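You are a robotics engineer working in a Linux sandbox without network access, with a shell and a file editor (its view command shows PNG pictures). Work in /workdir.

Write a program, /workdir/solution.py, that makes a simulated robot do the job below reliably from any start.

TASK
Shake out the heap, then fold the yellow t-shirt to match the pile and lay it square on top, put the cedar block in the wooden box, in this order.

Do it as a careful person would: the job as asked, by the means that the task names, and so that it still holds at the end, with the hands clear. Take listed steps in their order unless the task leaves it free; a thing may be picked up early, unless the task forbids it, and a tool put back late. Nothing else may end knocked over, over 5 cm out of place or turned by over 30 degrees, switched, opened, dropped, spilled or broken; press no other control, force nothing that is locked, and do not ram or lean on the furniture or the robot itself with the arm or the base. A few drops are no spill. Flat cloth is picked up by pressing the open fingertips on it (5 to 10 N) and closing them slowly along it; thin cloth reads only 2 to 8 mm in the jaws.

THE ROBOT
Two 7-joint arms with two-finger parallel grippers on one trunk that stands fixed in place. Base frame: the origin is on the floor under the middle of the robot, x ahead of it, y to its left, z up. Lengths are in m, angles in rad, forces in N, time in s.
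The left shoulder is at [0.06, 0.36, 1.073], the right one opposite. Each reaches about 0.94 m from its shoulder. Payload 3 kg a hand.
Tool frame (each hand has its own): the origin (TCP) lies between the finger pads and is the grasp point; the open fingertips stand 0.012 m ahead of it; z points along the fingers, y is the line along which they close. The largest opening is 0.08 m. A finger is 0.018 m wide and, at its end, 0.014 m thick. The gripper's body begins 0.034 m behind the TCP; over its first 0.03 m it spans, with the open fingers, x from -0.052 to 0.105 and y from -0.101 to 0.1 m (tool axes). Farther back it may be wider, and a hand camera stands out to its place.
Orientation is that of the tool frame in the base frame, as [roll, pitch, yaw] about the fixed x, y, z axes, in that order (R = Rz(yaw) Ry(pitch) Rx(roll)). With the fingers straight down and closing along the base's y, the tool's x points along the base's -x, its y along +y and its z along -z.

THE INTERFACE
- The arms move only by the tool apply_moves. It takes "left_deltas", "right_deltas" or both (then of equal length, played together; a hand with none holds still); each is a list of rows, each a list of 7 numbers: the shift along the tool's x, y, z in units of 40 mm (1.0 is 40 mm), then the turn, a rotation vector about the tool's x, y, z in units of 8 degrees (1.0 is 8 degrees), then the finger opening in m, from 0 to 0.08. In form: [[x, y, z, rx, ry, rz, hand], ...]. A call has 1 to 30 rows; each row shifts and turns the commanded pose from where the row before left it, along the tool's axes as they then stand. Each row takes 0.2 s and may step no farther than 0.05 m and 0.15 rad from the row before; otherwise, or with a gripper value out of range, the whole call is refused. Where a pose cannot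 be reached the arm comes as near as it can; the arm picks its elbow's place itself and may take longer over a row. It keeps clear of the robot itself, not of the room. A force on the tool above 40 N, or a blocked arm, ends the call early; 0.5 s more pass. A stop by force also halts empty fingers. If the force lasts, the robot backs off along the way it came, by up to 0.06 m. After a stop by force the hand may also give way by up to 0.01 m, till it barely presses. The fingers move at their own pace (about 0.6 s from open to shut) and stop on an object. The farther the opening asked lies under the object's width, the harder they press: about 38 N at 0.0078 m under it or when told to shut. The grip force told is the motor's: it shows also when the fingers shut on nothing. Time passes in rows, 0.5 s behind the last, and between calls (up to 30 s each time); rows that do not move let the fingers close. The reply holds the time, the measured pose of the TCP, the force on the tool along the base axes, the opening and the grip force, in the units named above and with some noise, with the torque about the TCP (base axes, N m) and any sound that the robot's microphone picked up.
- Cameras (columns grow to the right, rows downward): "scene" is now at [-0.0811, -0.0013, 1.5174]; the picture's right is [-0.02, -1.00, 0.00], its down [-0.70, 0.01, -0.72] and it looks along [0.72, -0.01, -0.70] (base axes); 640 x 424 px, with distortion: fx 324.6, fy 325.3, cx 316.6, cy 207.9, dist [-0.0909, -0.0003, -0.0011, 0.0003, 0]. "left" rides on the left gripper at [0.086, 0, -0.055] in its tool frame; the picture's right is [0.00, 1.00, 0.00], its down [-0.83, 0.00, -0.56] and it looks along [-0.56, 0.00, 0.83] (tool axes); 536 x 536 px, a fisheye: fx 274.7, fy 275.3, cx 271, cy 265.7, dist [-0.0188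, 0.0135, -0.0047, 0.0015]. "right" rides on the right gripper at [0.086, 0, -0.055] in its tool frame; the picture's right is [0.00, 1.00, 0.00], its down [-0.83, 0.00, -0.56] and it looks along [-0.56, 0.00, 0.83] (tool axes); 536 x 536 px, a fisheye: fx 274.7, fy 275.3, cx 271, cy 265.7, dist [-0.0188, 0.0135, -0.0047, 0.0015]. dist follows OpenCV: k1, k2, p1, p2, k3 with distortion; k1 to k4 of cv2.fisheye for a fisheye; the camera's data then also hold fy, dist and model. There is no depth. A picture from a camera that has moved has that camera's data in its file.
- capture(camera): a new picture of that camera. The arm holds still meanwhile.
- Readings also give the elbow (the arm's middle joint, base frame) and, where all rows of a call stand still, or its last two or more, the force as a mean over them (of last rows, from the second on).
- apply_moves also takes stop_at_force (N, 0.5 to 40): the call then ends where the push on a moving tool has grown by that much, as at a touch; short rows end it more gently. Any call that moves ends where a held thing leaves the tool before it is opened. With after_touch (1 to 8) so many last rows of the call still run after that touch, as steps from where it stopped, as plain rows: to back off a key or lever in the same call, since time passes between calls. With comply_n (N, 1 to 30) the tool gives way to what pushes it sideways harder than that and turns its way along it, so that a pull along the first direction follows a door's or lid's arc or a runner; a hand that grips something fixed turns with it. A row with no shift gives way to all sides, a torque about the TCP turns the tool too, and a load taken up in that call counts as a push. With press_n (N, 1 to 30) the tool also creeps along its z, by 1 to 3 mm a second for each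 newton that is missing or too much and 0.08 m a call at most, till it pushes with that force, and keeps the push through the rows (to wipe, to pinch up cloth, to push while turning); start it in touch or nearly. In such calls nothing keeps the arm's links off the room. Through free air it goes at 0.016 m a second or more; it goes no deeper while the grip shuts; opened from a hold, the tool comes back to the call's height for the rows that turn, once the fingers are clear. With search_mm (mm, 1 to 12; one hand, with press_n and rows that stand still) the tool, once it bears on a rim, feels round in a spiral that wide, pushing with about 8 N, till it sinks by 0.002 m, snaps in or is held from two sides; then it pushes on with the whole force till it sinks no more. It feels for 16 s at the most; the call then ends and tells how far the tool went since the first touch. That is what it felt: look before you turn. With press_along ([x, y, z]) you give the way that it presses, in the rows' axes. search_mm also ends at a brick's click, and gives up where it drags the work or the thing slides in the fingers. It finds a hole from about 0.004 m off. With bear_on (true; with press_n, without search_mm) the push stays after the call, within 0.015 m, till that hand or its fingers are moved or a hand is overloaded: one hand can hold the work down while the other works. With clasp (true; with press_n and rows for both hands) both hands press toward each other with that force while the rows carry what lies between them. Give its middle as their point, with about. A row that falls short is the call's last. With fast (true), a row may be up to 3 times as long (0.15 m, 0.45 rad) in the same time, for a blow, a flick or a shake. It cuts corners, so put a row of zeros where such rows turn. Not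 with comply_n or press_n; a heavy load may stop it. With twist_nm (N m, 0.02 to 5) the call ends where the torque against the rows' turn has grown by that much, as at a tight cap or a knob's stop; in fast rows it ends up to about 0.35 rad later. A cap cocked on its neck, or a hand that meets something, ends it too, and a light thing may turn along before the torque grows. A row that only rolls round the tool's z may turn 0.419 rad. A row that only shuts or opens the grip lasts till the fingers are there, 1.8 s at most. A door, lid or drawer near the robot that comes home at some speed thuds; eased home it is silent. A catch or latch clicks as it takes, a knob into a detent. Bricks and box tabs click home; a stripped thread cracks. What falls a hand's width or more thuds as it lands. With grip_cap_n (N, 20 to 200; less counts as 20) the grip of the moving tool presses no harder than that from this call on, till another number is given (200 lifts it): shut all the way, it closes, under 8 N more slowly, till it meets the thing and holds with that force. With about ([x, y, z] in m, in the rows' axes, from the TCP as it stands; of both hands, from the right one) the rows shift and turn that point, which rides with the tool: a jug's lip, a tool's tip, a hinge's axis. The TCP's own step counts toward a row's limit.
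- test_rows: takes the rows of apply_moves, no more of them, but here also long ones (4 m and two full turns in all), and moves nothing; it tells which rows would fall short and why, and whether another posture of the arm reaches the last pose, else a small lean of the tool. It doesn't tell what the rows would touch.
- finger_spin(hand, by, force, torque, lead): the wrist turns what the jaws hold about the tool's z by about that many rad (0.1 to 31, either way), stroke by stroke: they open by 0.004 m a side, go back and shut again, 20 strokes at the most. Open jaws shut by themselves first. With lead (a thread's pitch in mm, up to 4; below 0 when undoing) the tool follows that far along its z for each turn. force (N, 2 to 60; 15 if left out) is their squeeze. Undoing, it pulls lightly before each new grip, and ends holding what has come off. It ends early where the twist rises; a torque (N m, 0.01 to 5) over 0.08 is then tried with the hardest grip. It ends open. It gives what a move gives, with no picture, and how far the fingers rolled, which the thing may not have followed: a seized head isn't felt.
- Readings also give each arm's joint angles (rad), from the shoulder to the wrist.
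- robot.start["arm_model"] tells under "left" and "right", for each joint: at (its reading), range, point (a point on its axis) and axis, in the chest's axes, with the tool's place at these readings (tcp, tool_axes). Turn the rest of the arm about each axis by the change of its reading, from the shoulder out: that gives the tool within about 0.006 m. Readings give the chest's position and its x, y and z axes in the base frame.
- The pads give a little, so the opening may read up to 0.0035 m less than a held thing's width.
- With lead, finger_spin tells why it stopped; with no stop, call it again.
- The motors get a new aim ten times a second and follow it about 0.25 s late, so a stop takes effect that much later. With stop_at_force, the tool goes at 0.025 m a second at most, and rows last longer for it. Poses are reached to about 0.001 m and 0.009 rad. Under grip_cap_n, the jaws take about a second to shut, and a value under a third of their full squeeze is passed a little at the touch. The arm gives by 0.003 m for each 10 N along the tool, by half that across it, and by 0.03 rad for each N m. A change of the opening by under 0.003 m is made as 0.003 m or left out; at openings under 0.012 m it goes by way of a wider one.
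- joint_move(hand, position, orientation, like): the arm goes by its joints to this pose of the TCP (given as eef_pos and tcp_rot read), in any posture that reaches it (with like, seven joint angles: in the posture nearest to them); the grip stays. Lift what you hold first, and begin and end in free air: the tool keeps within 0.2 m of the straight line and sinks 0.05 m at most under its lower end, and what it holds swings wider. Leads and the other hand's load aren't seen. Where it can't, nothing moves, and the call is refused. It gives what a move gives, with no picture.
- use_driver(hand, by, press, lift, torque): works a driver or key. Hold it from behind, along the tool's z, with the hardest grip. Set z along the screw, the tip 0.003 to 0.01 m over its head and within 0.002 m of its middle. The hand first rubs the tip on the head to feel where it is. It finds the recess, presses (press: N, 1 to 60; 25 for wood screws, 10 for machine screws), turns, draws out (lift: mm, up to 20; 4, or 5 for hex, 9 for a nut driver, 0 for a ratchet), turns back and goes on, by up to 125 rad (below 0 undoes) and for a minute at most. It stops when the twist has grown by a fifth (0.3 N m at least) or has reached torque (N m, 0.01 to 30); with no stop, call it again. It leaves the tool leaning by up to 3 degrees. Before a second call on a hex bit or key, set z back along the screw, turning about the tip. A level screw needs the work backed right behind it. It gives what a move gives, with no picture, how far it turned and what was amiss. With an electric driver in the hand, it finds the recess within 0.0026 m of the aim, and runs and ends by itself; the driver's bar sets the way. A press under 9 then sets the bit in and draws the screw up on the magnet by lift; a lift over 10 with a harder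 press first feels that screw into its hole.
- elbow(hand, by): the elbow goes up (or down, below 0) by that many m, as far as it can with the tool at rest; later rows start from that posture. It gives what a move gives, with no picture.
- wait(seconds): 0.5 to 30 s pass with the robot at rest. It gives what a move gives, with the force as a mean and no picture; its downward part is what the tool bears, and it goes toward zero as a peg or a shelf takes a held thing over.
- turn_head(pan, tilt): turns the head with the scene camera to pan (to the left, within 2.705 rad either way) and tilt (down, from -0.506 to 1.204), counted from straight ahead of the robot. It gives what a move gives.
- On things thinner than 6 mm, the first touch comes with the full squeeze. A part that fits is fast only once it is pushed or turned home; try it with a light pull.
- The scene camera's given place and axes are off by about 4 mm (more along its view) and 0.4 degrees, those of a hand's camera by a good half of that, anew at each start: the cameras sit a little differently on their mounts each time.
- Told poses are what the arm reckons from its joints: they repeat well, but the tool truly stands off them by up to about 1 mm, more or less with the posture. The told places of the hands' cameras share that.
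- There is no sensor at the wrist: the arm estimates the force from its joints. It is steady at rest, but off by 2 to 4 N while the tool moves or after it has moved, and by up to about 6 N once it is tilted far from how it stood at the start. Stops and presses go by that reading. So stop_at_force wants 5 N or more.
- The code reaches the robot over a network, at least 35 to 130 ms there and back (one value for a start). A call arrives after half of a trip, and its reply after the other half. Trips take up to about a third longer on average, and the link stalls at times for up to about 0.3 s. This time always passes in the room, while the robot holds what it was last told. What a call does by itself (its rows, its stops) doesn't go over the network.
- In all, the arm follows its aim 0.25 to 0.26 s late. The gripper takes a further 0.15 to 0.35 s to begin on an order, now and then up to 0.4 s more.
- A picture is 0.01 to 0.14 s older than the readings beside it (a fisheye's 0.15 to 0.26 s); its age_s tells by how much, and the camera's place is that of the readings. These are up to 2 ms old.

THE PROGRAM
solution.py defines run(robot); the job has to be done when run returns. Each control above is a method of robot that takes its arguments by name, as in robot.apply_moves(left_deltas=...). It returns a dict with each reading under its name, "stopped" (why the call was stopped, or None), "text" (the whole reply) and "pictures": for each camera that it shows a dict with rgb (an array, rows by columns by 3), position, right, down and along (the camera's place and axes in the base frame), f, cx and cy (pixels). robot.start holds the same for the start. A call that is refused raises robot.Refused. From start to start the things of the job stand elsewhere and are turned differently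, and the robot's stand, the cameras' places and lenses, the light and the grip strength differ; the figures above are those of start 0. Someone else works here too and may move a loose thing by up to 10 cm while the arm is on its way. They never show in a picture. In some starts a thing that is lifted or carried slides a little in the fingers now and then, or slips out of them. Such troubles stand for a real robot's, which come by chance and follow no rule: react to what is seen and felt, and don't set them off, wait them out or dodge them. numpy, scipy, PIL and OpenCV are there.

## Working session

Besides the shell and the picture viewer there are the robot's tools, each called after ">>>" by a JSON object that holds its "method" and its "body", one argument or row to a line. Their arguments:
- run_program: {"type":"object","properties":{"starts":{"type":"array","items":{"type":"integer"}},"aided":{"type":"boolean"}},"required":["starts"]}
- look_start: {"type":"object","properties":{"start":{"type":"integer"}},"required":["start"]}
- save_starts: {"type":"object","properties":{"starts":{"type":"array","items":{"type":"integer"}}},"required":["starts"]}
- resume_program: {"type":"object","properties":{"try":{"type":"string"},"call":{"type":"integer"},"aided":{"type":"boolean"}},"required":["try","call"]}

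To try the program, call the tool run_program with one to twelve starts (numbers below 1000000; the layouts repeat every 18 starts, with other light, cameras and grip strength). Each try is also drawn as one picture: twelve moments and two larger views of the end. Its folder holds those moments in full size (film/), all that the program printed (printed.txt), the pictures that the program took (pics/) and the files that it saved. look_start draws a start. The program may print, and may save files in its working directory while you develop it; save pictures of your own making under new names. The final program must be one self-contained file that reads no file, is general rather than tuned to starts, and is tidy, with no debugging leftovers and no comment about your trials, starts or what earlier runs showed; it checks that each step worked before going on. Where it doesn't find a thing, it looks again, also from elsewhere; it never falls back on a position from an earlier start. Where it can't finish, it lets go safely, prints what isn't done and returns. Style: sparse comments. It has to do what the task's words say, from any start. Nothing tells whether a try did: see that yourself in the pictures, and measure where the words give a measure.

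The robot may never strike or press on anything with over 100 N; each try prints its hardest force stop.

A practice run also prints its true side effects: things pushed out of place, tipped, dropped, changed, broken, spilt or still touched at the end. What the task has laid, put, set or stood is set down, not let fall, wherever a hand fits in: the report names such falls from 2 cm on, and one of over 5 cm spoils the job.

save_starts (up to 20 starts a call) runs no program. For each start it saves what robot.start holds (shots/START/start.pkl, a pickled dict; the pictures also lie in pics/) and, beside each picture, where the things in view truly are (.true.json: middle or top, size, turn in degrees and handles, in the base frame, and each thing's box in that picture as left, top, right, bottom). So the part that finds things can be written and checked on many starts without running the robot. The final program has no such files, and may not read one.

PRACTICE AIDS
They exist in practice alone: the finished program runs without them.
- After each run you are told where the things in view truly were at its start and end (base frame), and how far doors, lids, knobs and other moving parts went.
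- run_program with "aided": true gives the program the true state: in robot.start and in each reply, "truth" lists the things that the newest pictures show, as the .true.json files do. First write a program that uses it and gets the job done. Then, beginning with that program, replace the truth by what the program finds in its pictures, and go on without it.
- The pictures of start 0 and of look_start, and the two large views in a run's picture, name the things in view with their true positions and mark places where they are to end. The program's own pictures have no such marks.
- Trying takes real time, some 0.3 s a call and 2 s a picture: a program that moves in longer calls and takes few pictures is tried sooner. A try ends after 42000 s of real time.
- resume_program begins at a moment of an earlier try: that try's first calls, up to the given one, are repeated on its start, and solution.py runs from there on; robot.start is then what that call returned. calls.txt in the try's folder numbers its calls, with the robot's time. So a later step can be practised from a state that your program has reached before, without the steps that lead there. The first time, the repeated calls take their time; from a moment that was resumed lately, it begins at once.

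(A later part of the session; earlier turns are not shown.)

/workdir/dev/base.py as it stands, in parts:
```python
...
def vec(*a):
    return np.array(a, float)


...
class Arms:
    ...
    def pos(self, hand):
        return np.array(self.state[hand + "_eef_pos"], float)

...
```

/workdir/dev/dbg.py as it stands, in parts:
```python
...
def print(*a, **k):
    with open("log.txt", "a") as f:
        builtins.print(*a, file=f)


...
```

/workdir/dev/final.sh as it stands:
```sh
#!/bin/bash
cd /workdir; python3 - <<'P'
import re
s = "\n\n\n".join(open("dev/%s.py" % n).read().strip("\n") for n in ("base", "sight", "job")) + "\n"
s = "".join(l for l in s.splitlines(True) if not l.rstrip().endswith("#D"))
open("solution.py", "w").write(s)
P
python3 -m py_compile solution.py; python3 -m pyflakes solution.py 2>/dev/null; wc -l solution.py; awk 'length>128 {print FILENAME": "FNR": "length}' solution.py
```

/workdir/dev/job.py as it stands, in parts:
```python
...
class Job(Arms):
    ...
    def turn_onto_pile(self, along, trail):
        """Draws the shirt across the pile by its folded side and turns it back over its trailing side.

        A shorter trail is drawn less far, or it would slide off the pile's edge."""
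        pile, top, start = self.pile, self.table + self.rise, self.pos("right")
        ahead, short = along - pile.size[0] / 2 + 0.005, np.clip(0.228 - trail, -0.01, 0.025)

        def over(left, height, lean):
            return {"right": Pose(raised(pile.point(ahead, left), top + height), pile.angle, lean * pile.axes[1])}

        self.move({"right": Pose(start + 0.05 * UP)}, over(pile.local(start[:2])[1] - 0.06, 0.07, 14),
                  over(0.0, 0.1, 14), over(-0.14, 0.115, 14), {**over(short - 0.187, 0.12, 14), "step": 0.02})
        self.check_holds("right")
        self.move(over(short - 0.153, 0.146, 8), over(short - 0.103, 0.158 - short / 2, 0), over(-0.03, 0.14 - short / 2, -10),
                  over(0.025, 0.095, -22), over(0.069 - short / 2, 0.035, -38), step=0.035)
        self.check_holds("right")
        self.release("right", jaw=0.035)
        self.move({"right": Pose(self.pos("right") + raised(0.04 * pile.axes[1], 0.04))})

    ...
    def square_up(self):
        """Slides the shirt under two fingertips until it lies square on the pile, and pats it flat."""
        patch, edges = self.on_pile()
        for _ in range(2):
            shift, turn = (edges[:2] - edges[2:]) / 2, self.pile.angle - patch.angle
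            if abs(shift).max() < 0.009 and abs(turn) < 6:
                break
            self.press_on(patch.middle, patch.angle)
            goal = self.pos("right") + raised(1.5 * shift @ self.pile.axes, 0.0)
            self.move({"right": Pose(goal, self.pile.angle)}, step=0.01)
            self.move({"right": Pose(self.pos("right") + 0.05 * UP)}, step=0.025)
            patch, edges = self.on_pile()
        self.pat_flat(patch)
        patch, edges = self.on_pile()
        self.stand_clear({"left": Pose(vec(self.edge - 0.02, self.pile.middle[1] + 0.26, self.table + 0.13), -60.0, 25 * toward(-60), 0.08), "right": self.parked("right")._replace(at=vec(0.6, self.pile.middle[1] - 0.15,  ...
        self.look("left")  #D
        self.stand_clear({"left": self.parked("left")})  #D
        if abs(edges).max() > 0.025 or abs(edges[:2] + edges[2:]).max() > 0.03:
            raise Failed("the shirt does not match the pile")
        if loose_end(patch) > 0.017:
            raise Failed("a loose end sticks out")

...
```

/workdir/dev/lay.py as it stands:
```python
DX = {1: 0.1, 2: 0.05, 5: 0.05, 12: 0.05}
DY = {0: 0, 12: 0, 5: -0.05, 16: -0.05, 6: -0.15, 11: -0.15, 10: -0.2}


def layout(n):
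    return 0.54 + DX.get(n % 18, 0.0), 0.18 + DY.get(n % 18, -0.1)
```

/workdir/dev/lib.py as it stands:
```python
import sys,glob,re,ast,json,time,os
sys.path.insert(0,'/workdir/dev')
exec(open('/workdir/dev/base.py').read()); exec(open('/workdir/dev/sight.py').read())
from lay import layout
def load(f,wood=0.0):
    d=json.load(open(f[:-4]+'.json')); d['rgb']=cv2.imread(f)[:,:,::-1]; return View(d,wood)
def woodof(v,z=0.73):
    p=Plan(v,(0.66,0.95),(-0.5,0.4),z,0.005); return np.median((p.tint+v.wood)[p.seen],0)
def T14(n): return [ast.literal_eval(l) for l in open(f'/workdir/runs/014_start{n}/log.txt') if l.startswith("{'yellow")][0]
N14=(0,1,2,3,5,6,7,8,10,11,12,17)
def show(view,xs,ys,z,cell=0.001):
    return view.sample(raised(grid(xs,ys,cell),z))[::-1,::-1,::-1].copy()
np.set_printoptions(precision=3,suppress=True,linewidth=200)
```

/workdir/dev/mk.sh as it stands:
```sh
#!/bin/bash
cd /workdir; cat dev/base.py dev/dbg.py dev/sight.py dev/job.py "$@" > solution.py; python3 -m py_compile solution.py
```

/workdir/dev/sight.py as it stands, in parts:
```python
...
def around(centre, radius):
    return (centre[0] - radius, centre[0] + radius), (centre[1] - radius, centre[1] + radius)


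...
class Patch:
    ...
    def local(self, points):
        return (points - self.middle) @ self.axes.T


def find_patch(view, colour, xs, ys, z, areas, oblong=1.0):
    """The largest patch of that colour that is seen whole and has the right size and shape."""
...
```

View /workdir/pics/a.png

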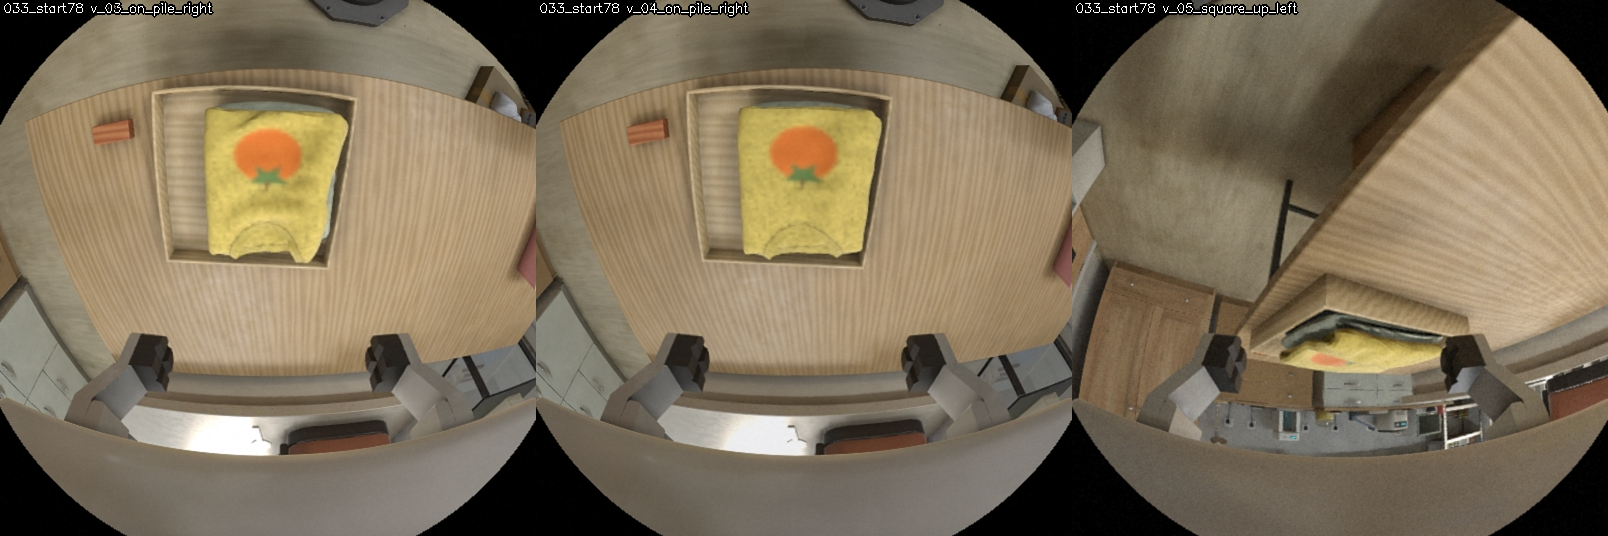

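```bash
cd /workdir; cat > dev/own.py <<'P'
# the program's own end measure, on saved pictures
exec(open('/workdir/dev/lib.py').read())
for run in sys.argv[1:]:
  for d in sorted(glob.glob(f'/workdir/runs/{run}_start*'), key=lambda d:int(d.split('start')[-1])):
    fs=[f for f in sorted(glob.glob(d+'/pics/*_right.png')) if not f.endswith('000_right.png')]
    wood=woodof(load(fs[0])); vs=[load(f,wood) for f in fs]
    piles=[(i,find_patch(v,green,(0.5,1.1),(-0.7,0.1),0.772,(0.02,0.1))) for i,v in enumerate(vs)]
    k,pile=[(i,p) for i,p in piles if p][-1]
    over=[i for i,v in enumerate(vs) if i>k and np.linalg.norm(v.pos[:2]-pile.middle-vec(-0.106,0))<0.04]
    p=find_patch(vs[over[-1]],shirt,*around(pile.middle,0.35),0.79,(0.01,0.2))
    low,high=np.percentile(pile.local(p.points),[1.5,98.5],axis=0)/0.97
    e=np.concatenate([-low,high])-np.tile(pile.size,2)/2-vec(0,.003,.008,.003)
    print(d.split('/')[-1],e,'sums',e[:2]+e[2:],'size',p.size,'pile',pile.size)
P
python3 dev/own.py 027 031
```

```text
027_start66 [ 0.004  0.005 -0.011  0.01 ] sums [-0.006  0.015] size [0.21  0.198] pile [0.209 0.179]
027_start67 [-0.004 -0.001  0.001  0.009] sums [-0.003  0.009] size [0.212 0.193] pile [0.208 0.177]
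027_start68 [-0.002  0.007  0.     0.009] sums [-0.002  0.017] size [0.212 0.2  ] pile [0.206 0.177]
027_start69 [-0.004  0.008  0.     0.003] sums [-0.003  0.01 ] size [0.213 0.194] pile [0.209 0.178]
027_start70 [-0.004  0.001 -0.002 -0.001] sums [-0.006  0.   ] size [0.209 0.183] pile [0.207 0.177]
027_start71 [ 0.001 -0.001 -0.008  0.007] sums [-0.007  0.006] size [0.212 0.191] pile [0.211 0.179]
027_start72 [-0.005  0.004  0.001  0.01 ] sums [-0.004  0.014] size [0.208 0.196] pile [0.205 0.176]
027_start73 [-0.     0.007 -0.002  0.007] sums [-0.002  0.015] size [0.215 0.198] pile [0.21  0.177]
027_start74 [-0.     0.009 -0.004  0.005] sums [-0.004  0.015] size [0.21  0.198] pile [0.206 0.177]
027_start75 [-0.005  0.002 -0.002  0.011] sums [-0.007  0.013] size [0.209 0.197] pile [0.208 0.178]
027_start76 [ 0.001  0.01  -0.003  0.005] sums [-0.002  0.015] size [0.215 0.199] pile [0.209 0.178]
027_start77 [-0.005 -0.    -0.006  0.001] sums [-0.011  0.001] size [0.204 0.184] pile [0.207 0.177]
031_start78 [-0.007  0.016  0.002  0.009] sums [-0.005  0.025] size [0.211 0.209] pile [0.207 0.178]
031_start79 [-0.006  0.017  0.     0.006] sums [-0.005  0.023] size [0.21  0.206] pile [0.208 0.177]
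031_start80 [-0.005  0.    -0.003  0.003] sums [-0.008  0.004] size [0.207 0.187] pile [0.208 0.177]
031_start81 [-0.005  0.007 -0.     0.005] sums [-0.006  0.012] size [0.209 0.194] pile [0.206 0.176]
031_start82 [-0.004 -0.002 -0.001  0.004] sums [-0.005  0.003] size [0.214 0.19 ] pile [0.211 0.182]
031_start83 [-0.002  0.009  0.002  0.002] sums [-0.     0.011] size [0.214 0.194] pile [0.208 0.177]
031_start84 [ 0.002  0.009 -0.007  0.007] sums [-0.004  0.016] size [0.207 0.197] pile [0.207 0.177]
031_start85 [ 0.005  0.004 -0.006  0.004] sums [-0.001  0.008] size [0.211 0.189] pile [0.204 0.175]
031_start86 [ 0.002  0.006 -0.002  0.008] sums [-0.     0.014] size [0.213 0.198] pile [0.207 0.178]
031_start87 [-0.005 -0.    -0.001  0.011] sums [-0.006  0.011] size [0.21  0.193] pile [0.208 0.178]
031_start88 [-0.01   0.006 -0.001  0.011] sums [-0.011  0.017] size [0.206 0.202] pile [0.209 0.178]
031_start89 [ 0.004  0.009 -0.006  0.007] sums [-0.002  0.016] size [0.213 0.199] pile [0.207 0.177]
```

```bash
cd /workdir; python3 - <<'P'
s=open('dev/job.py').read()
def rep(a,b):
    global s
    assert s.count(a)==1,a
    s=s.replace(a,b)
rep("over(0.069 - short / 2, 0.035, -38)","over(0.072 - short / 2, 0.035, -38)")
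rep('''        if abs(edges).max() > 0.025 or abs(edges[:2] + edges[2:]).max() > 0.03:
''','''        excess = edges[:2] + edges[2:]
        if abs(edges).max() > 0.025 or excess.max() > 0.022 or excess.min() < -0.028:
''')
open('dev/job.py','w').write(s)
P
dev/final.sh; cp solution.py dev/final_034.py; diff dev/final_031.py solution.py
```

```text
1012 solution.py
793c793
<         """Folds the right side in and pinches the middle of that fold. Returns its distance from the near edge."""
---
>         """Folds the right side in and pinches the middle of that fold. Returns its distances from the near and left edges."""
806c806
<         return x - near
---
>         return x - near, left - fold
808,809c808,811
<     def turn_onto_pile(self, along):
<         """Draws the shirt across the pile by its folded side and turns it back over its trailing side."""
---
>     def turn_onto_pile(self, along, trail):
>         """Draws the shirt across the pile by its folded side and turns it back over its trailing side.
> 
>         A shorter trail is drawn less far, or it would slide off the pile's edge."""
811c813
<         ahead = along - pile.size[0] / 2 + 0.005
---
>         ahead, short = along - pile.size[0] / 2 + 0.005, np.clip(0.228 - trail, -0.01, 0.025)
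817c819
<                   over(0.0, 0.1, 14), over(-0.2, 0.12, 14))
---
>                   over(0.0, 0.1, 14), over(-0.14, 0.115, 14), {**over(short - 0.187, 0.12, 14), "step": 0.02})
819,820c821,822
<         self.move(over(-0.163, 0.148, 8), over(-0.108, 0.16, 0), over(-0.033, 0.14, -10),
<                   over(0.027, 0.095, -22), over(0.072, 0.035, -38), step=0.035)
---
>         self.move(over(short - 0.153, 0.146, 8), over(short - 0.103, 0.158 - short / 2, 0), over(-0.03, 0.14 - short / 2, -10),
>                   over(0.025, 0.095, -22), over(0.072 - short / 2, 0.035, -38), step=0.035)
868c870,871
<         if abs(edges).max() > 0.025 or abs(edges[:2] + edges[2:]).max() > 0.03:
---
>         excess = edges[:2] + edges[2:]
>         if abs(edges).max() > 0.025 or excess.max() > 0.022 or excess.min() < -0.028:
896c899
<                 self.turn_onto_pile(self.persist(self.pinch_fold))
---
>                 self.turn_onto_pile(*self.persist(self.pinch_fold))
```

>>> {"method": "run_program", "body": {
  "starts": [90,91,92,93,94,95,96,97,98,99,100,101]
}}

```text
start 90: the program ran to its end; ended at 160 s after 93 calls; force stops 0; side effects: none; picture: runs/034_start90/film.png
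truly, at the start (base frame, m): yellow t-shirt middle [0.699, 0.277, 0.762], its own corners (two of the hem, then the upper outer ends) [[0.695, 0.356, 0.731], [0.704, 0.284, 0.731], [0.601, 0.228, 0.731], [0.776, 0.332, 0.731]], the middle of its top edge [0.677, 0.193, 0.735], 20% lying open; cedar block middle [0.63, -0.443, 0.74], turned -76.0 degrees; wooden box top [0.72, -0.215, 0.735], turned -94.0 degrees; folded green t-shirt middle [0.716, -0.181, 0.766], turned -92.0 degrees; wooden box middle [0.72, -0.215, 0.75], turned -94.0 degrees; folded blue t-shirt middle [0.726, -0.192, 0.745], turned -95.0 degrees
truly, at the end (base frame, m): yellow t-shirt middle [0.71, -0.174, 0.788], its own corners (two of the hem, then the upper outer ends) [[0.8, -0.12, 0.782], [0.801, -0.188, 0.779], [0.742, -0.115, 0.777], [0.718, -0.196, 0.79]], the middle of its top edge [0.82, -0.175, 0.778], 26% lying open; cedar block middle [0.693, -0.315, 0.745], turned -2.0 degrees; wooden box top [0.72, -0.215, 0.735], turned -94.0 degrees; folded green t-shirt middle [0.716, -0.181, 0.766], turned -92.0 degrees; wooden box middle [0.72, -0.215, 0.75], turned -94.0 degrees; folded blue t-shirt middle [0.726, -0.192, 0.745], turned -95.0 degrees; pink basket middle [0.763, 0.581, 0.772], turned 14.0 degrees

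start 91: the program ran to its end; ended at 150 s after 78 calls; force stops 0; side effects: none; picture: runs/034_start91/film.png
truly, at the start (base frame, m): yellow t-shirt middle [0.799, 0.177, 0.762], its own corners (two of the hem, then the upper outer ends) [[0.795, 0.256, 0.731], [0.804, 0.184, 0.731], [0.701, 0.128, 0.731], [0.876, 0.232, 0.731]], the middle of its top edge [0.777, 0.093, 0.735], 20% lying open; cedar block middle [0.712, -0.528, 0.74], turned -97.0 degrees; wooden box top [0.825, -0.31, 0.735], turned -90.0 degrees
truly, at the end (base frame, m): yellow t-shirt middle [0.818, -0.268, 0.787], its own corners (two of the hem, then the upper outer ends) [[0.894, -0.228, 0.785], [0.911, -0.29, 0.78], [0.848, -0.207, 0.777], [0.822, -0.306, 0.785]], the middle of its top edge [0.933, -0.277, 0.776], 28% lying open; cedar block middle [0.805, -0.418, 0.745], turned 0.0 degrees; wooden box top [0.825, -0.31, 0.735], turned -90.0 degrees; folded green t-shirt middle [0.818, -0.277, 0.766], turned -89.0 degrees; wooden box middle [0.825, -0.31, 0.75], turned -90.0 degrees; folded blue t-shirt middle [0.829, -0.284, 0.745], turned -91.0 degrees; pink basket middle [0.873, 0.497, 0.772], turned 8.0 degrees

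start 92: the program ran to its end; ended at 149 s after 80 calls; force stops 0; side effects: none; picture: runs/034_start92/film.png
truly, at the start (base frame, m): yellow t-shirt middle [0.731, 0.183, 0.762], its own corners (two of the hem, then the upper outer ends) [[0.735, 0.104, 0.731], [0.726, 0.176, 0.731], [0.829, 0.232, 0.731], [0.654, 0.128, 0.731]], the middle of its top edge [0.753, 0.267, 0.735], 21% lying open; cedar block middle [0.67, -0.542, 0.74], turned -70.0 degrees; folded green t-shirt middle [0.768, -0.277, 0.766], turned -89.0 degrees; folded blue t-shirt middle [0.779, -0.284, 0.745], turned -91.0 degrees; wooden box middle [0.775, -0.31, 0.75], turned -90.0 degrees
truly, at the end (base frame, m): yellow t-shirt middle [0.766, -0.274, 0.788], its own corners (two of the hem, then the upper outer ends) [[0.845, -0.251, 0.787], [0.86, -0.303, 0.78], [0.797, -0.216, 0.778], [0.783, -0.312, 0.785]], the middle of its top edge [0.878, -0.276, 0.778], 27% lying open; cedar block middle [0.755, -0.421, 0.745], turned 1.0 degrees; wooden box top [0.775, -0.31, 0.735], turned -90.0 degrees; folded green t-shirt middle [0.768, -0.277, 0.766], turned -89.0 degrees; pink basket middle [0.788, 0.464, 0.772], turned -1.0 degrees; wooden box middle [0.775, -0.31, 0.75], turned -90.0 degrees; folded blue t-shirt middle [0.779, -0.284, 0.745], turned -91.0 degrees

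start 93: the program ran to its end; ended at 168 s after 90 calls; force stops 0; side effects: none; picture: runs/034_start93/film.png
truly, at the start (base frame, m): yellow t-shirt middle [0.699, 0.177, 0.762], its own corners (two of the hem, then the upper outer ends) [[0.695, 0.256, 0.731], [0.704, 0.184, 0.731], [0.601, 0.128, 0.731], [0.776, 0.232, 0.731]], the middle of its top edge [0.677, 0.093, 0.735], 20% lying open; cedar block middle [0.59, -0.517, 0.74], turned -92.0 degrees; wooden box top [0.719, -0.307, 0.735], turned -84.0 degrees; folded green t-shirt middle [0.709, -0.274, 0.766], turned -82.0 degrees; wooden box middle [0.719, -0.307, 0.75], turned -84.0 degrees; folded blue t-shirt middle [0.722, -0.276, 0.745], turned -85.0 degrees
truly, at the end (base frame, m): yellow t-shirt middle [0.704, -0.265, 0.788], its own corners (two of the hem, then the upper outer ends) [[0.785, -0.222, 0.781], [0.805, -0.28, 0.778], [0.728, -0.202, 0.778], [0.721, -0.287, 0.782]], the middle of its top edge [0.818, -0.261, 0.778], 29% lying open; cedar block middle [0.711, -0.416, 0.745], turned 7.0 degrees; wooden box top [0.719, -0.306, 0.735], turned -84.0 degrees; folded green t-shirt middle [0.709, -0.274, 0.766], turned -82.0 degrees; wooden box middle [0.719, -0.306, 0.75], turned -84.0 degrees; folded blue t-shirt middle [0.722, -0.276, 0.745], turned -85.0 degrees; pink basket middle [0.776, 0.505, 0.772], turned -2.0 degrees

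start 94: the program ran to its end; ended at 163 s after 80 calls; force stops 0; side effects: none; picture: runs/034_start94/film.png
truly, at the start (base frame, m): yellow t-shirt middle [0.681, 0.183, 0.762], its own corners (two of the hem, then the upper outer ends) [[0.685, 0.104, 0.731], [0.676, 0.176, 0.731], [0.779, 0.232, 0.731], [0.604, 0.128, 0.731]], the middle of its top edge [0.703, 0.267, 0.735], 21% lying open; cedar block middle [0.608, -0.529, 0.74], turned -85.0 degrees; wooden box top [0.728, -0.31, 0.735], turned -93.0 degrees; folded green t-shirt middle [0.723, -0.276, 0.766], turned -92.0 degrees; wooden box middle [0.728, -0.31, 0.75], turned -93.0 degrees; folded blue t-shirt middle [0.733, -0.287, 0.745], turned -95.0 degrees
truly, at the end (base frame, m): yellow t-shirt middle [0.72, -0.27, 0.788], its own corners (two of the hem, then the upper outer ends) [[0.794, -0.231, 0.788], [0.817, -0.3, 0.782], [0.75, -0.207, 0.778], [0.734, -0.228, 0.782]], the middle of its top edge [0.834, -0.29, 0.777], 29% lying open; cedar block middle [0.699, -0.42, 0.745], turned -3.0 degrees; wooden box top [0.728, -0.31, 0.735], turned -93.0 degrees; pink basket middle [0.719, 0.481, 0.772], turned -2.0 degrees; folded green t-shirt middle [0.723, -0.276, 0.766], turned -92.0 degrees; wooden box middle [0.728, -0.31, 0.75], turned -93.0 degrees; folded blue t-shirt middle [0.733, -0.287, 0.745], turned -95.0 degrees

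start 95: the program ran to its end; ended at 217 s after 121 calls; force stops 0; side effects: none; picture: runs/034_start95/film.png
truly, at the start (base frame, m): yellow t-shirt middle [0.731, 0.233, 0.762], its own corners (two of the hem, then the upper outer ends) [[0.735, 0.154, 0.731], [0.726, 0.226, 0.731], [0.829, 0.282, 0.731], [0.654, 0.178, 0.731]], the middle of its top edge [0.753, 0.317, 0.735], 21% lying open; cedar block middle [0.676, -0.468, 0.74], turned -72.0 degrees; wooden box top [0.775, -0.259, 0.735], turned -90.0 degrees
truly, at the end (base frame, m): yellow t-shirt middle [0.761, -0.217, 0.788], its own corners (two of the hem, then the upper outer ends) [[0.847, -0.193, 0.779], [0.849, -0.236, 0.78], [0.791, -0.154, 0.777], [0.783, -0.25, 0.786]], the middle of its top edge [0.876, -0.229, 0.778], 27% lying open; cedar block middle [0.751, -0.358, 0.745], turned -1.0 degrees; wooden box top [0.775, -0.259, 0.735], turned -90.0 degrees; folded green t-shirt middle [0.768, -0.225, 0.766], turned -89.0 degrees; wooden box middle [0.775, -0.259, 0.75], turned -90.0 degrees; pink basket middle [0.796, 0.532, 0.772], turned -1.0 degrees; folded blue t-shirt middle [0.779, -0.233, 0.745], turned -92.0 degrees

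start 96: the program ran to its end; ended at 150 s after 78 calls; force stops 0; side effects: none; picture: runs/034_start96/film.png
truly, at the start (base frame, m): yellow t-shirt middle [0.681, 0.133, 0.762], its own corners (two of the hem, then the upper outer ends) [[0.685, 0.054, 0.731], [0.676, 0.126, 0.731], [0.779, 0.182, 0.731], [0.604, 0.078, 0.731]], the middle of its top edge [0.703, 0.217, 0.735], 21% lying open; cedar block middle [0.611, -0.578, 0.74], turned -91.0 degrees; wooden box top [0.708, -0.361, 0.735], turned -94.0 degrees; folded green t-shirt middle [0.704, -0.328, 0.766], turned -92.0 degrees; folded blue t-shirt middle [0.714, -0.339, 0.745], turned -95.0 degrees; wooden box middle [0.708, -0.361, 0.75], turned -94.0 degrees; pink basket middle [0.743, 0.43, 0.772], turned 0.0 degrees
truly, at the end (base frame, m): yellow t-shirt middle [0.701, -0.324, 0.788], its own corners (two of the hem, then the upper outer ends) [[0.789, -0.284, 0.782], [0.794, -0.339, 0.78], [0.734, -0.252, 0.778], [0.711, -0.363, 0.786]], the middle of its top edge [0.813, -0.344, 0.778], 27% lying open; cedar block middle [0.682, -0.472, 0.745], turned -3.0 degrees; wooden box top [0.708, -0.361, 0.735], turned -94.0 degrees; folded green t-shirt middle [0.704, -0.328, 0.766], turned -92.0 degrees; wooden box middle [0.708, -0.361, 0.75], turned -94.0 degrees; pink basket middle [0.743, 0.43, 0.772], turned 0.0 degrees; folded blue t-shirt middle [0.714, -0.339, 0.745], turned -95.0 degrees

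start 97: the program ran to its end; ended at 189 s after 101 calls; force stops 0; side effects: none; picture: runs/034_start97/film.png
truly, at the start (base frame, m): yellow t-shirt middle [0.681, 0.183, 0.762], its own corners (two of the hem, then the upper outer ends) [[0.685, 0.104, 0.731], [0.676, 0.176, 0.731], [0.779, 0.232, 0.731], [0.604, 0.128, 0.731]], the middle of its top edge [0.703, 0.267, 0.735], 21% lying open; cedar block middle [0.623, -0.519, 0.74], turned -79.0 degrees; wooden box top [0.741, -0.306, 0.735], turned -85.0 degrees; folded green t-shirt middle [0.732, -0.273, 0.766], turned -84.0 degrees; wooden box middle [0.741, -0.306, 0.75], turned -85.0 degrees; folded blue t-shirt middle [0.745, -0.276, 0.745], turned -86.0 degrees
truly, at the end (base frame, m): yellow t-shirt middle [0.726, -0.262, 0.788], its own corners (two of the hem, then the upper outer ends) [[0.788, -0.222, 0.784], [0.824, -0.285, 0.787], [0.749, -0.19, 0.778], [0.743, -0.258, 0.782]], the middle of its top edge [0.849, -0.267, 0.776], 29% lying open; cedar block middle [0.731, -0.414, 0.745], turned 5.0 degrees; wooden box top [0.741, -0.306, 0.735], turned -85.0 degrees; pink basket middle [0.728, 0.477, 0.772], turned 7.0 degrees; folded green t-shirt middle [0.732, -0.273, 0.766], turned -84.0 degrees; wooden box middle [0.741, -0.306, 0.75], turned -85.0 degrees; folded blue t-shirt middle [0.745, -0.276, 0.745], turned -86.0 degrees

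start 98: the program ran to its end; ended at 148 s after 78 calls; force stops 0; side effects: none; picture: runs/034_start98/film.png
truly, at the start (base frame, m): yellow t-shirt middle [0.699, 0.177, 0.762], its own corners (two of the hem, then the upper outer ends) [[0.695, 0.256, 0.731], [0.704, 0.184, 0.731], [0.601, 0.128, 0.731], [0.776, 0.232, 0.731]], the middle of its top edge [0.677, 0.093, 0.735], 20% lying open; cedar block middle [0.596, -0.544, 0.74], turned -96.0 degrees; wooden box top [0.722, -0.309, 0.735], turned -87.0 degrees; folded green t-shirt middle [0.713, -0.276, 0.766], turned -86.0 degrees; folded blue t-shirt middle [0.727, -0.281, 0.745], turned -88.0 degrees; wooden box middle [0.722, -0.309, 0.75], turned -87.0 degrees
truly, at the end (base frame, m): yellow t-shirt middle [0.711, -0.271, 0.787], its own corners (two of the hem, then the upper outer ends) [[0.789, -0.238, 0.784], [0.809, -0.282, 0.781], [0.739, -0.202, 0.777], [0.724, -0.306, 0.786]], the middle of its top edge [0.826, -0.274, 0.777], 27% lying open; cedar block middle [0.709, -0.42, 0.745], turned 4.0 degrees; wooden box top [0.722, -0.309, 0.735], turned -87.0 degrees; folded green t-shirt middle [0.713, -0.276, 0.766], turned -86.0 degrees; wooden box middle [0.722, -0.309, 0.75], turned -87.0 degrees; folded blue t-shirt middle [0.727, -0.281, 0.745], turned -88.0 degrees; pink basket middle [0.761, 0.472, 0.772], turned 13.0 degrees

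start 99: the program ran to its end; ended at 155 s after 78 calls; force stops 0; side effects: none; picture: runs/034_start99/film.png
truly, at the start (base frame, m): yellow t-shirt middle [0.699, 0.177, 0.762], its own corners (two of the hem, then the upper outer ends) [[0.695, 0.256, 0.731], [0.704, 0.184, 0.731], [0.601, 0.128, 0.731], [0.776, 0.232, 0.731]], the middle of its top edge [0.677, 0.093, 0.735], 20% lying open; cedar block middle [0.591, -0.546, 0.74], turned -73.0 degrees; wooden box top [0.768, -0.312, 0.735], turned -92.0 degrees; folded green t-shirt middle [0.763, -0.278, 0.766], turned -91.0 degrees; folded blue t-shirt middle [0.773, -0.288, 0.745], turned -94.0 degrees; wooden box middle [0.768, -0.312, 0.75], turned -92.0 degrees
truly, at the end (base frame, m): yellow t-shirt middle [0.756, -0.273, 0.788], its own corners (two of the hem, then the upper outer ends) [[0.828, -0.24, 0.787], [0.851, -0.3, 0.78], [0.786, -0.21, 0.778], [0.776, -0.301, 0.784]], the middle of its top edge [0.87, -0.289, 0.778], 28% lying open; cedar block middle [0.742, -0.42, 0.745], turned -3.0 degrees; wooden box top [0.768, -0.312, 0.735], turned -92.0 degrees; folded green t-shirt middle [0.763, -0.278, 0.766], turned -91.0 degrees; pink basket middle [0.754, 0.484, 0.772], turned -9.0 degrees; wooden box middle [0.768, -0.312, 0.75], turned -92.0 degrees; folded blue t-shirt middle [0.773, -0.288, 0.745], turned -94.0 degrees

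start 100: the program ran to its end; ended at 152 s after 78 calls; force stops 0; side effects: none; picture: runs/034_start100/film.png
truly, at the start (base frame, m): yellow t-shirt middle [0.699, 0.077, 0.762], its own corners (two of the hem, then the upper outer ends) [[0.695, 0.156, 0.731], [0.704, 0.084, 0.731], [0.601, 0.028, 0.731], [0.776, 0.132, 0.731]], the middle of its top edge [0.677, -0.007, 0.735], 20% lying open; cedar block middle [0.591, -0.577, 0.74], turned -109.0 degrees
truly, at the end (base frame, m): yellow t-shirt middle [0.791, -0.37, 0.787], its own corners (two of the hem, then the upper outer ends) [[0.863, -0.368, 0.786], [0.883, -0.402, 0.78], [0.833, -0.314, 0.778], [0.793, -0.42, 0.785]], the middle of its top edge [0.907, -0.384, 0.778], 28% lying open; cedar block middle [0.764, -0.514, 0.745], turned -6.0 degrees; wooden box top [0.798, -0.409, 0.735], turned -97.0 degrees; folded green t-shirt middle [0.795, -0.375, 0.766], turned -96.0 degrees; pink basket middle [0.778, 0.375, 0.772], turned -8.0 degrees; wooden box middle [0.798, -0.409, 0.75], turned -97.0 degrees; folded blue t-shirt middle [0.805, -0.389, 0.745], turned -98.0 degrees

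start 101: the program ran to its end; ended at 167 s after 90 calls; force stops 0; side effects: none; picture: runs/034_start101/film.png
truly, at the start (base frame, m): yellow t-shirt middle [0.681, 0.133, 0.762], its own corners (two of the hem, then the upper outer ends) [[0.685, 0.054, 0.731], [0.676, 0.126, 0.731], [0.779, 0.182, 0.731], [0.604, 0.078, 0.731]], the middle of its top edge [0.703, 0.217, 0.735], 21% lying open; cedar block middle [0.599, -0.555, 0.74], turned -88.0 degrees; wooden box top [0.728, -0.362, 0.735], turned -89.0 degrees; folded green t-shirt middle [0.721, -0.329, 0.766], turned -88.0 degrees; folded blue t-shirt middle [0.732, -0.336, 0.745], turned -91.0 degrees; wooden box middle [0.728, -0.362, 0.75], turned -89.0 degrees
truly, at the end (base frame, m): yellow t-shirt middle [0.714, -0.319, 0.789], its own corners (two of the hem, then the upper outer ends) [[0.799, -0.302, 0.779], [0.815, -0.355, 0.788], [0.747, -0.252, 0.778], [0.727, -0.239, 0.784]], the middle of its top edge [0.826, -0.335, 0.778], 27% lying open; cedar block middle [0.707, -0.467, 0.745], turned 4.0 degrees; wooden box top [0.728, -0.362, 0.735], turned -89.0 degrees; folded green t-shirt middle [0.721, -0.329, 0.766], turned -88.0 degrees; wooden box middle [0.728, -0.362, 0.75], turned -89.0 degrees; folded blue t-shirt middle [0.732, -0.336, 0.745], turned -91.0 degrees; pink basket middle [0.756, 0.427, 0.772], turned -6.0 degrees
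```

```bash
cd /workdir; cmp solution.py dev/final_034.py; cat runs/034_start*/printed.txt; python3 dev/own.py 034; python3 dev/stages.py 034 | awk 'NR%2==0'; cp pics/a.png pics/b.png; python3 dev/judge.py 034
```

```text
034_start90 [-0.003 -0.006  0.004  0.   ] sums [ 0.001 -0.005] size [0.209 0.175] pile [0.204 0.175]
034_start91 [-0.007 -0.01  -0.001  0.006] sums [-0.008 -0.004] size [0.204 0.177] pile [0.204 0.175]
034_start92 [-0.006 -0.003  0.    -0.003] sums [-0.006 -0.006] size [0.207 0.176] pile [0.206 0.176]
034_start93 [-0.004 -0.006 -0.003  0.009] sums [-0.007  0.002] size [0.211 0.187] pile [0.21  0.178]
034_start94 [-0.004 -0.004 -0.     0.004] sums [-0.004 -0.   ] size [0.211 0.183] pile [0.207 0.177]
034_start95 [-0.002 -0.01  -0.004  0.004] sums [-0.006 -0.006] size [0.208 0.175] pile [0.206 0.175]
034_start96 [-0.004 -0.005 -0.002 -0.003] sums [-0.006 -0.008] size [0.211 0.177] pile [0.209 0.179]
034_start97 [-0.003 -0.009  0.003  0.01 ] sums [0.    0.001] size [0.217 0.184] pile [0.209 0.178]
034_start98 [-0.006 -0.006 -0.002  0.003] sums [-0.008 -0.003] size [0.209 0.179] pile [0.208 0.177]
034_start99 [-0.001 -0.004 -0.003  0.002] sums [-0.004 -0.002] size [0.208 0.179] pile [0.204 0.175]
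034_start100 [-0.005 -0.008  0.001  0.001] sums [-0.005 -0.007] size [0.21  0.177] pile [0.207 0.179]
034_start101 [ 0.002 -0.008 -0.006  0.003] sums [-0.004 -0.005] size [0.213 0.178] pile [0.208 0.178]
90 058_left.png near 0.598 len 0.220 width 0.224 left 0.312 fold 0.069
91 058_left.png near 0.668 len 0.224 width 0.218 left 0.214 fold 0.061
92 059_left.png near 0.640 len 0.226 width 0.216 left 0.202 fold 0.059
93 057_left.png near 0.568 len 0.222 width 0.222 left 0.236 fold 0.065
94 059_left.png near 0.622 len 0.224 width 0.230 left 0.225 fold 0.071
95 091_left.png near 0.642 len 0.218 width 0.221 left 0.272 fold 0.062
96 057_left.png near 0.594 len 0.220 width 0.224 left 0.164 fold 0.065
97 063_left.png near 0.570 len 0.230 width 0.240 left 0.238 fold 0.075
98 056_left.png near 0.570 len 0.220 width 0.226 left 0.209 fold 0.065
99 058_left.png near 0.648 len 0.218 width 0.218 left 0.214 fold 0.059
100 058_left.png near 0.650 len 0.224 width 0.224 left 0.120 fold 0.065
101 058_left.png near 0.586 len 0.220 width 0.230 left 0.165 fold 0.067
034_start90 views 4 edges near,right,far,left [-0.004 -0.005  0.014  0.004] size [0.221 0.18 ] pile [0.211 0.18 ] turn 4.0 loose 0.005
034_start91 views 2 edges near,right,far,left [ 0.001 -0.007  0.009  0.007] size [0.222 0.18 ] pile [0.212 0.18 ] turn -0.5 loose 0.002
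034_start92 views 2 edges near,right,far,left [-0.006 -0.002  0.008 -0.   ] size [0.216 0.179] pile [0.214 0.182] turn -1.0 loose 0.007
034_start93 views 2 edges near,right,far,left [ 0.001 -0.004  0.007  0.011] size [0.225 0.189] pile [0.217 0.182] turn -0.5 loose 0.002
034_start94 views 2 edges near,right,far,left [-0.005 -0.004  0.007  0.006] size [0.218 0.185] pile [0.215 0.182] turn 2.0 loose 0.004
034_start95 views 4 edges near,right,far,left [ 0.003 -0.006  0.004  0.011] size [0.22  0.185] pile [0.213 0.181] turn -1.5 loose 0.004
034_start96 views 2 edges near,right,far,left [-0.006 -0.005  0.007  0.001] size [0.219 0.18 ] pile [0.217 0.184] turn 0.0 loose 0.006
034_start97 views 3 edges near,right,far,left [ 0.    -0.005  0.009  0.014] size [0.226 0.191] pile [0.217 0.182] turn 3.0 loose 0.006
034_start98 views 2 edges near,right,far,left [-0.005 -0.004  0.007  0.004] size [0.217 0.182] pile [0.215 0.182] turn -4.0 loose 0.006
034_start99 views 2 edges near,right,far,left [-0.001 -0.003  0.005  0.007] size [0.216 0.184] pile [0.212 0.18 ] turn 0.0 loose 0.004
034_start100 views 2 edges near,right,far,left [-0.006 -0.008  0.008  0.004] size [0.217 0.181] pile [0.214 0.184] turn -0.5 loose 0.004
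034_start101 views 2 edges near,right,far,left [ 0.002 -0.006 -0.     0.004] size [0.218 0.182] pile [0.216 0.183] turn -0.5 loose 0.001
```

View /workdir/pics/a.png

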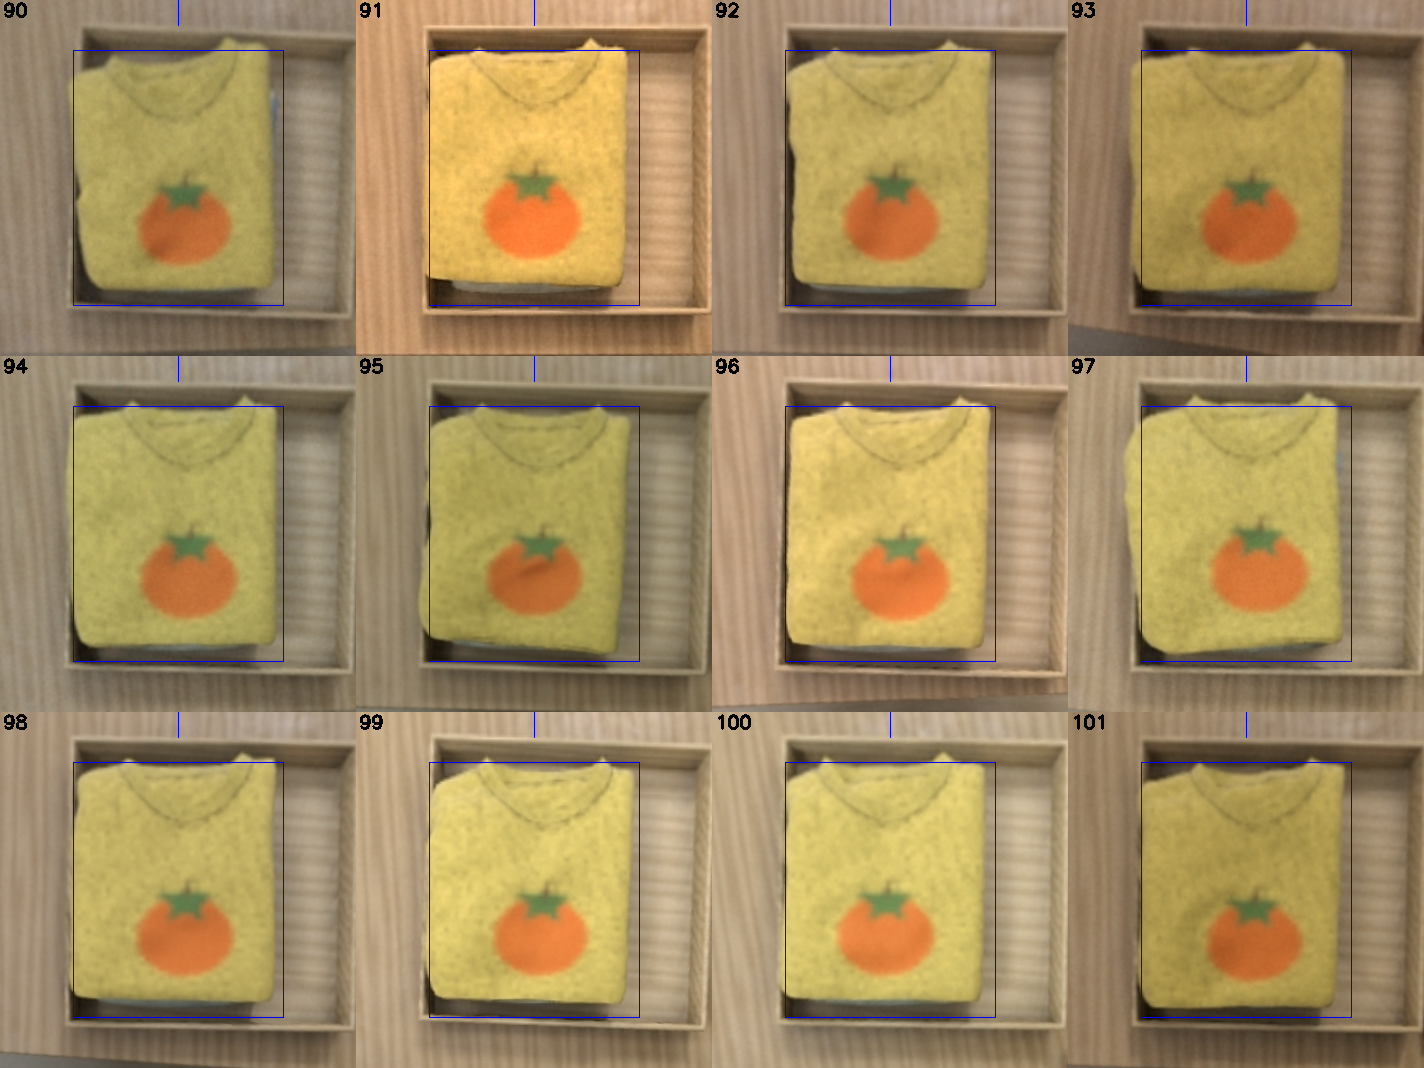

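```bash
cd /workdir; cp dev/job.py dev/job_034.py; python3 - <<'P'
s=open('dev/job.py').read()
def rep(a,b):
    global s
    assert s.count(a)==1,a
    s=s.replace(a,b)
rep("short - 0.187","short - 0.194")
rep("short - 0.153","short - 0.158")
rep("short - 0.103","short - 0.106")
open('dev/job.py','w').write(s)
P
dev/final.sh; cp solution.py dev/final_035.py; diff dev/final_034.py solution.py
```

```text
1012 solution.py
819c819
<                   over(0.0, 0.1, 14), over(-0.14, 0.115, 14), {**over(short - 0.187, 0.12, 14), "step": 0.02})
---
>                   over(0.0, 0.1, 14), over(-0.14, 0.115, 14), {**over(short - 0.194, 0.12, 14), "step": 0.02})
821c821
<         self.move(over(short - 0.153, 0.146, 8), over(short - 0.103, 0.158 - short / 2, 0), over(-0.03, 0.14 - short / 2, -10),
---
>         self.move(over(short - 0.158, 0.146, 8), over(short - 0.106, 0.158 - short / 2, 0), over(-0.03, 0.14 - short / 2, -10),
```

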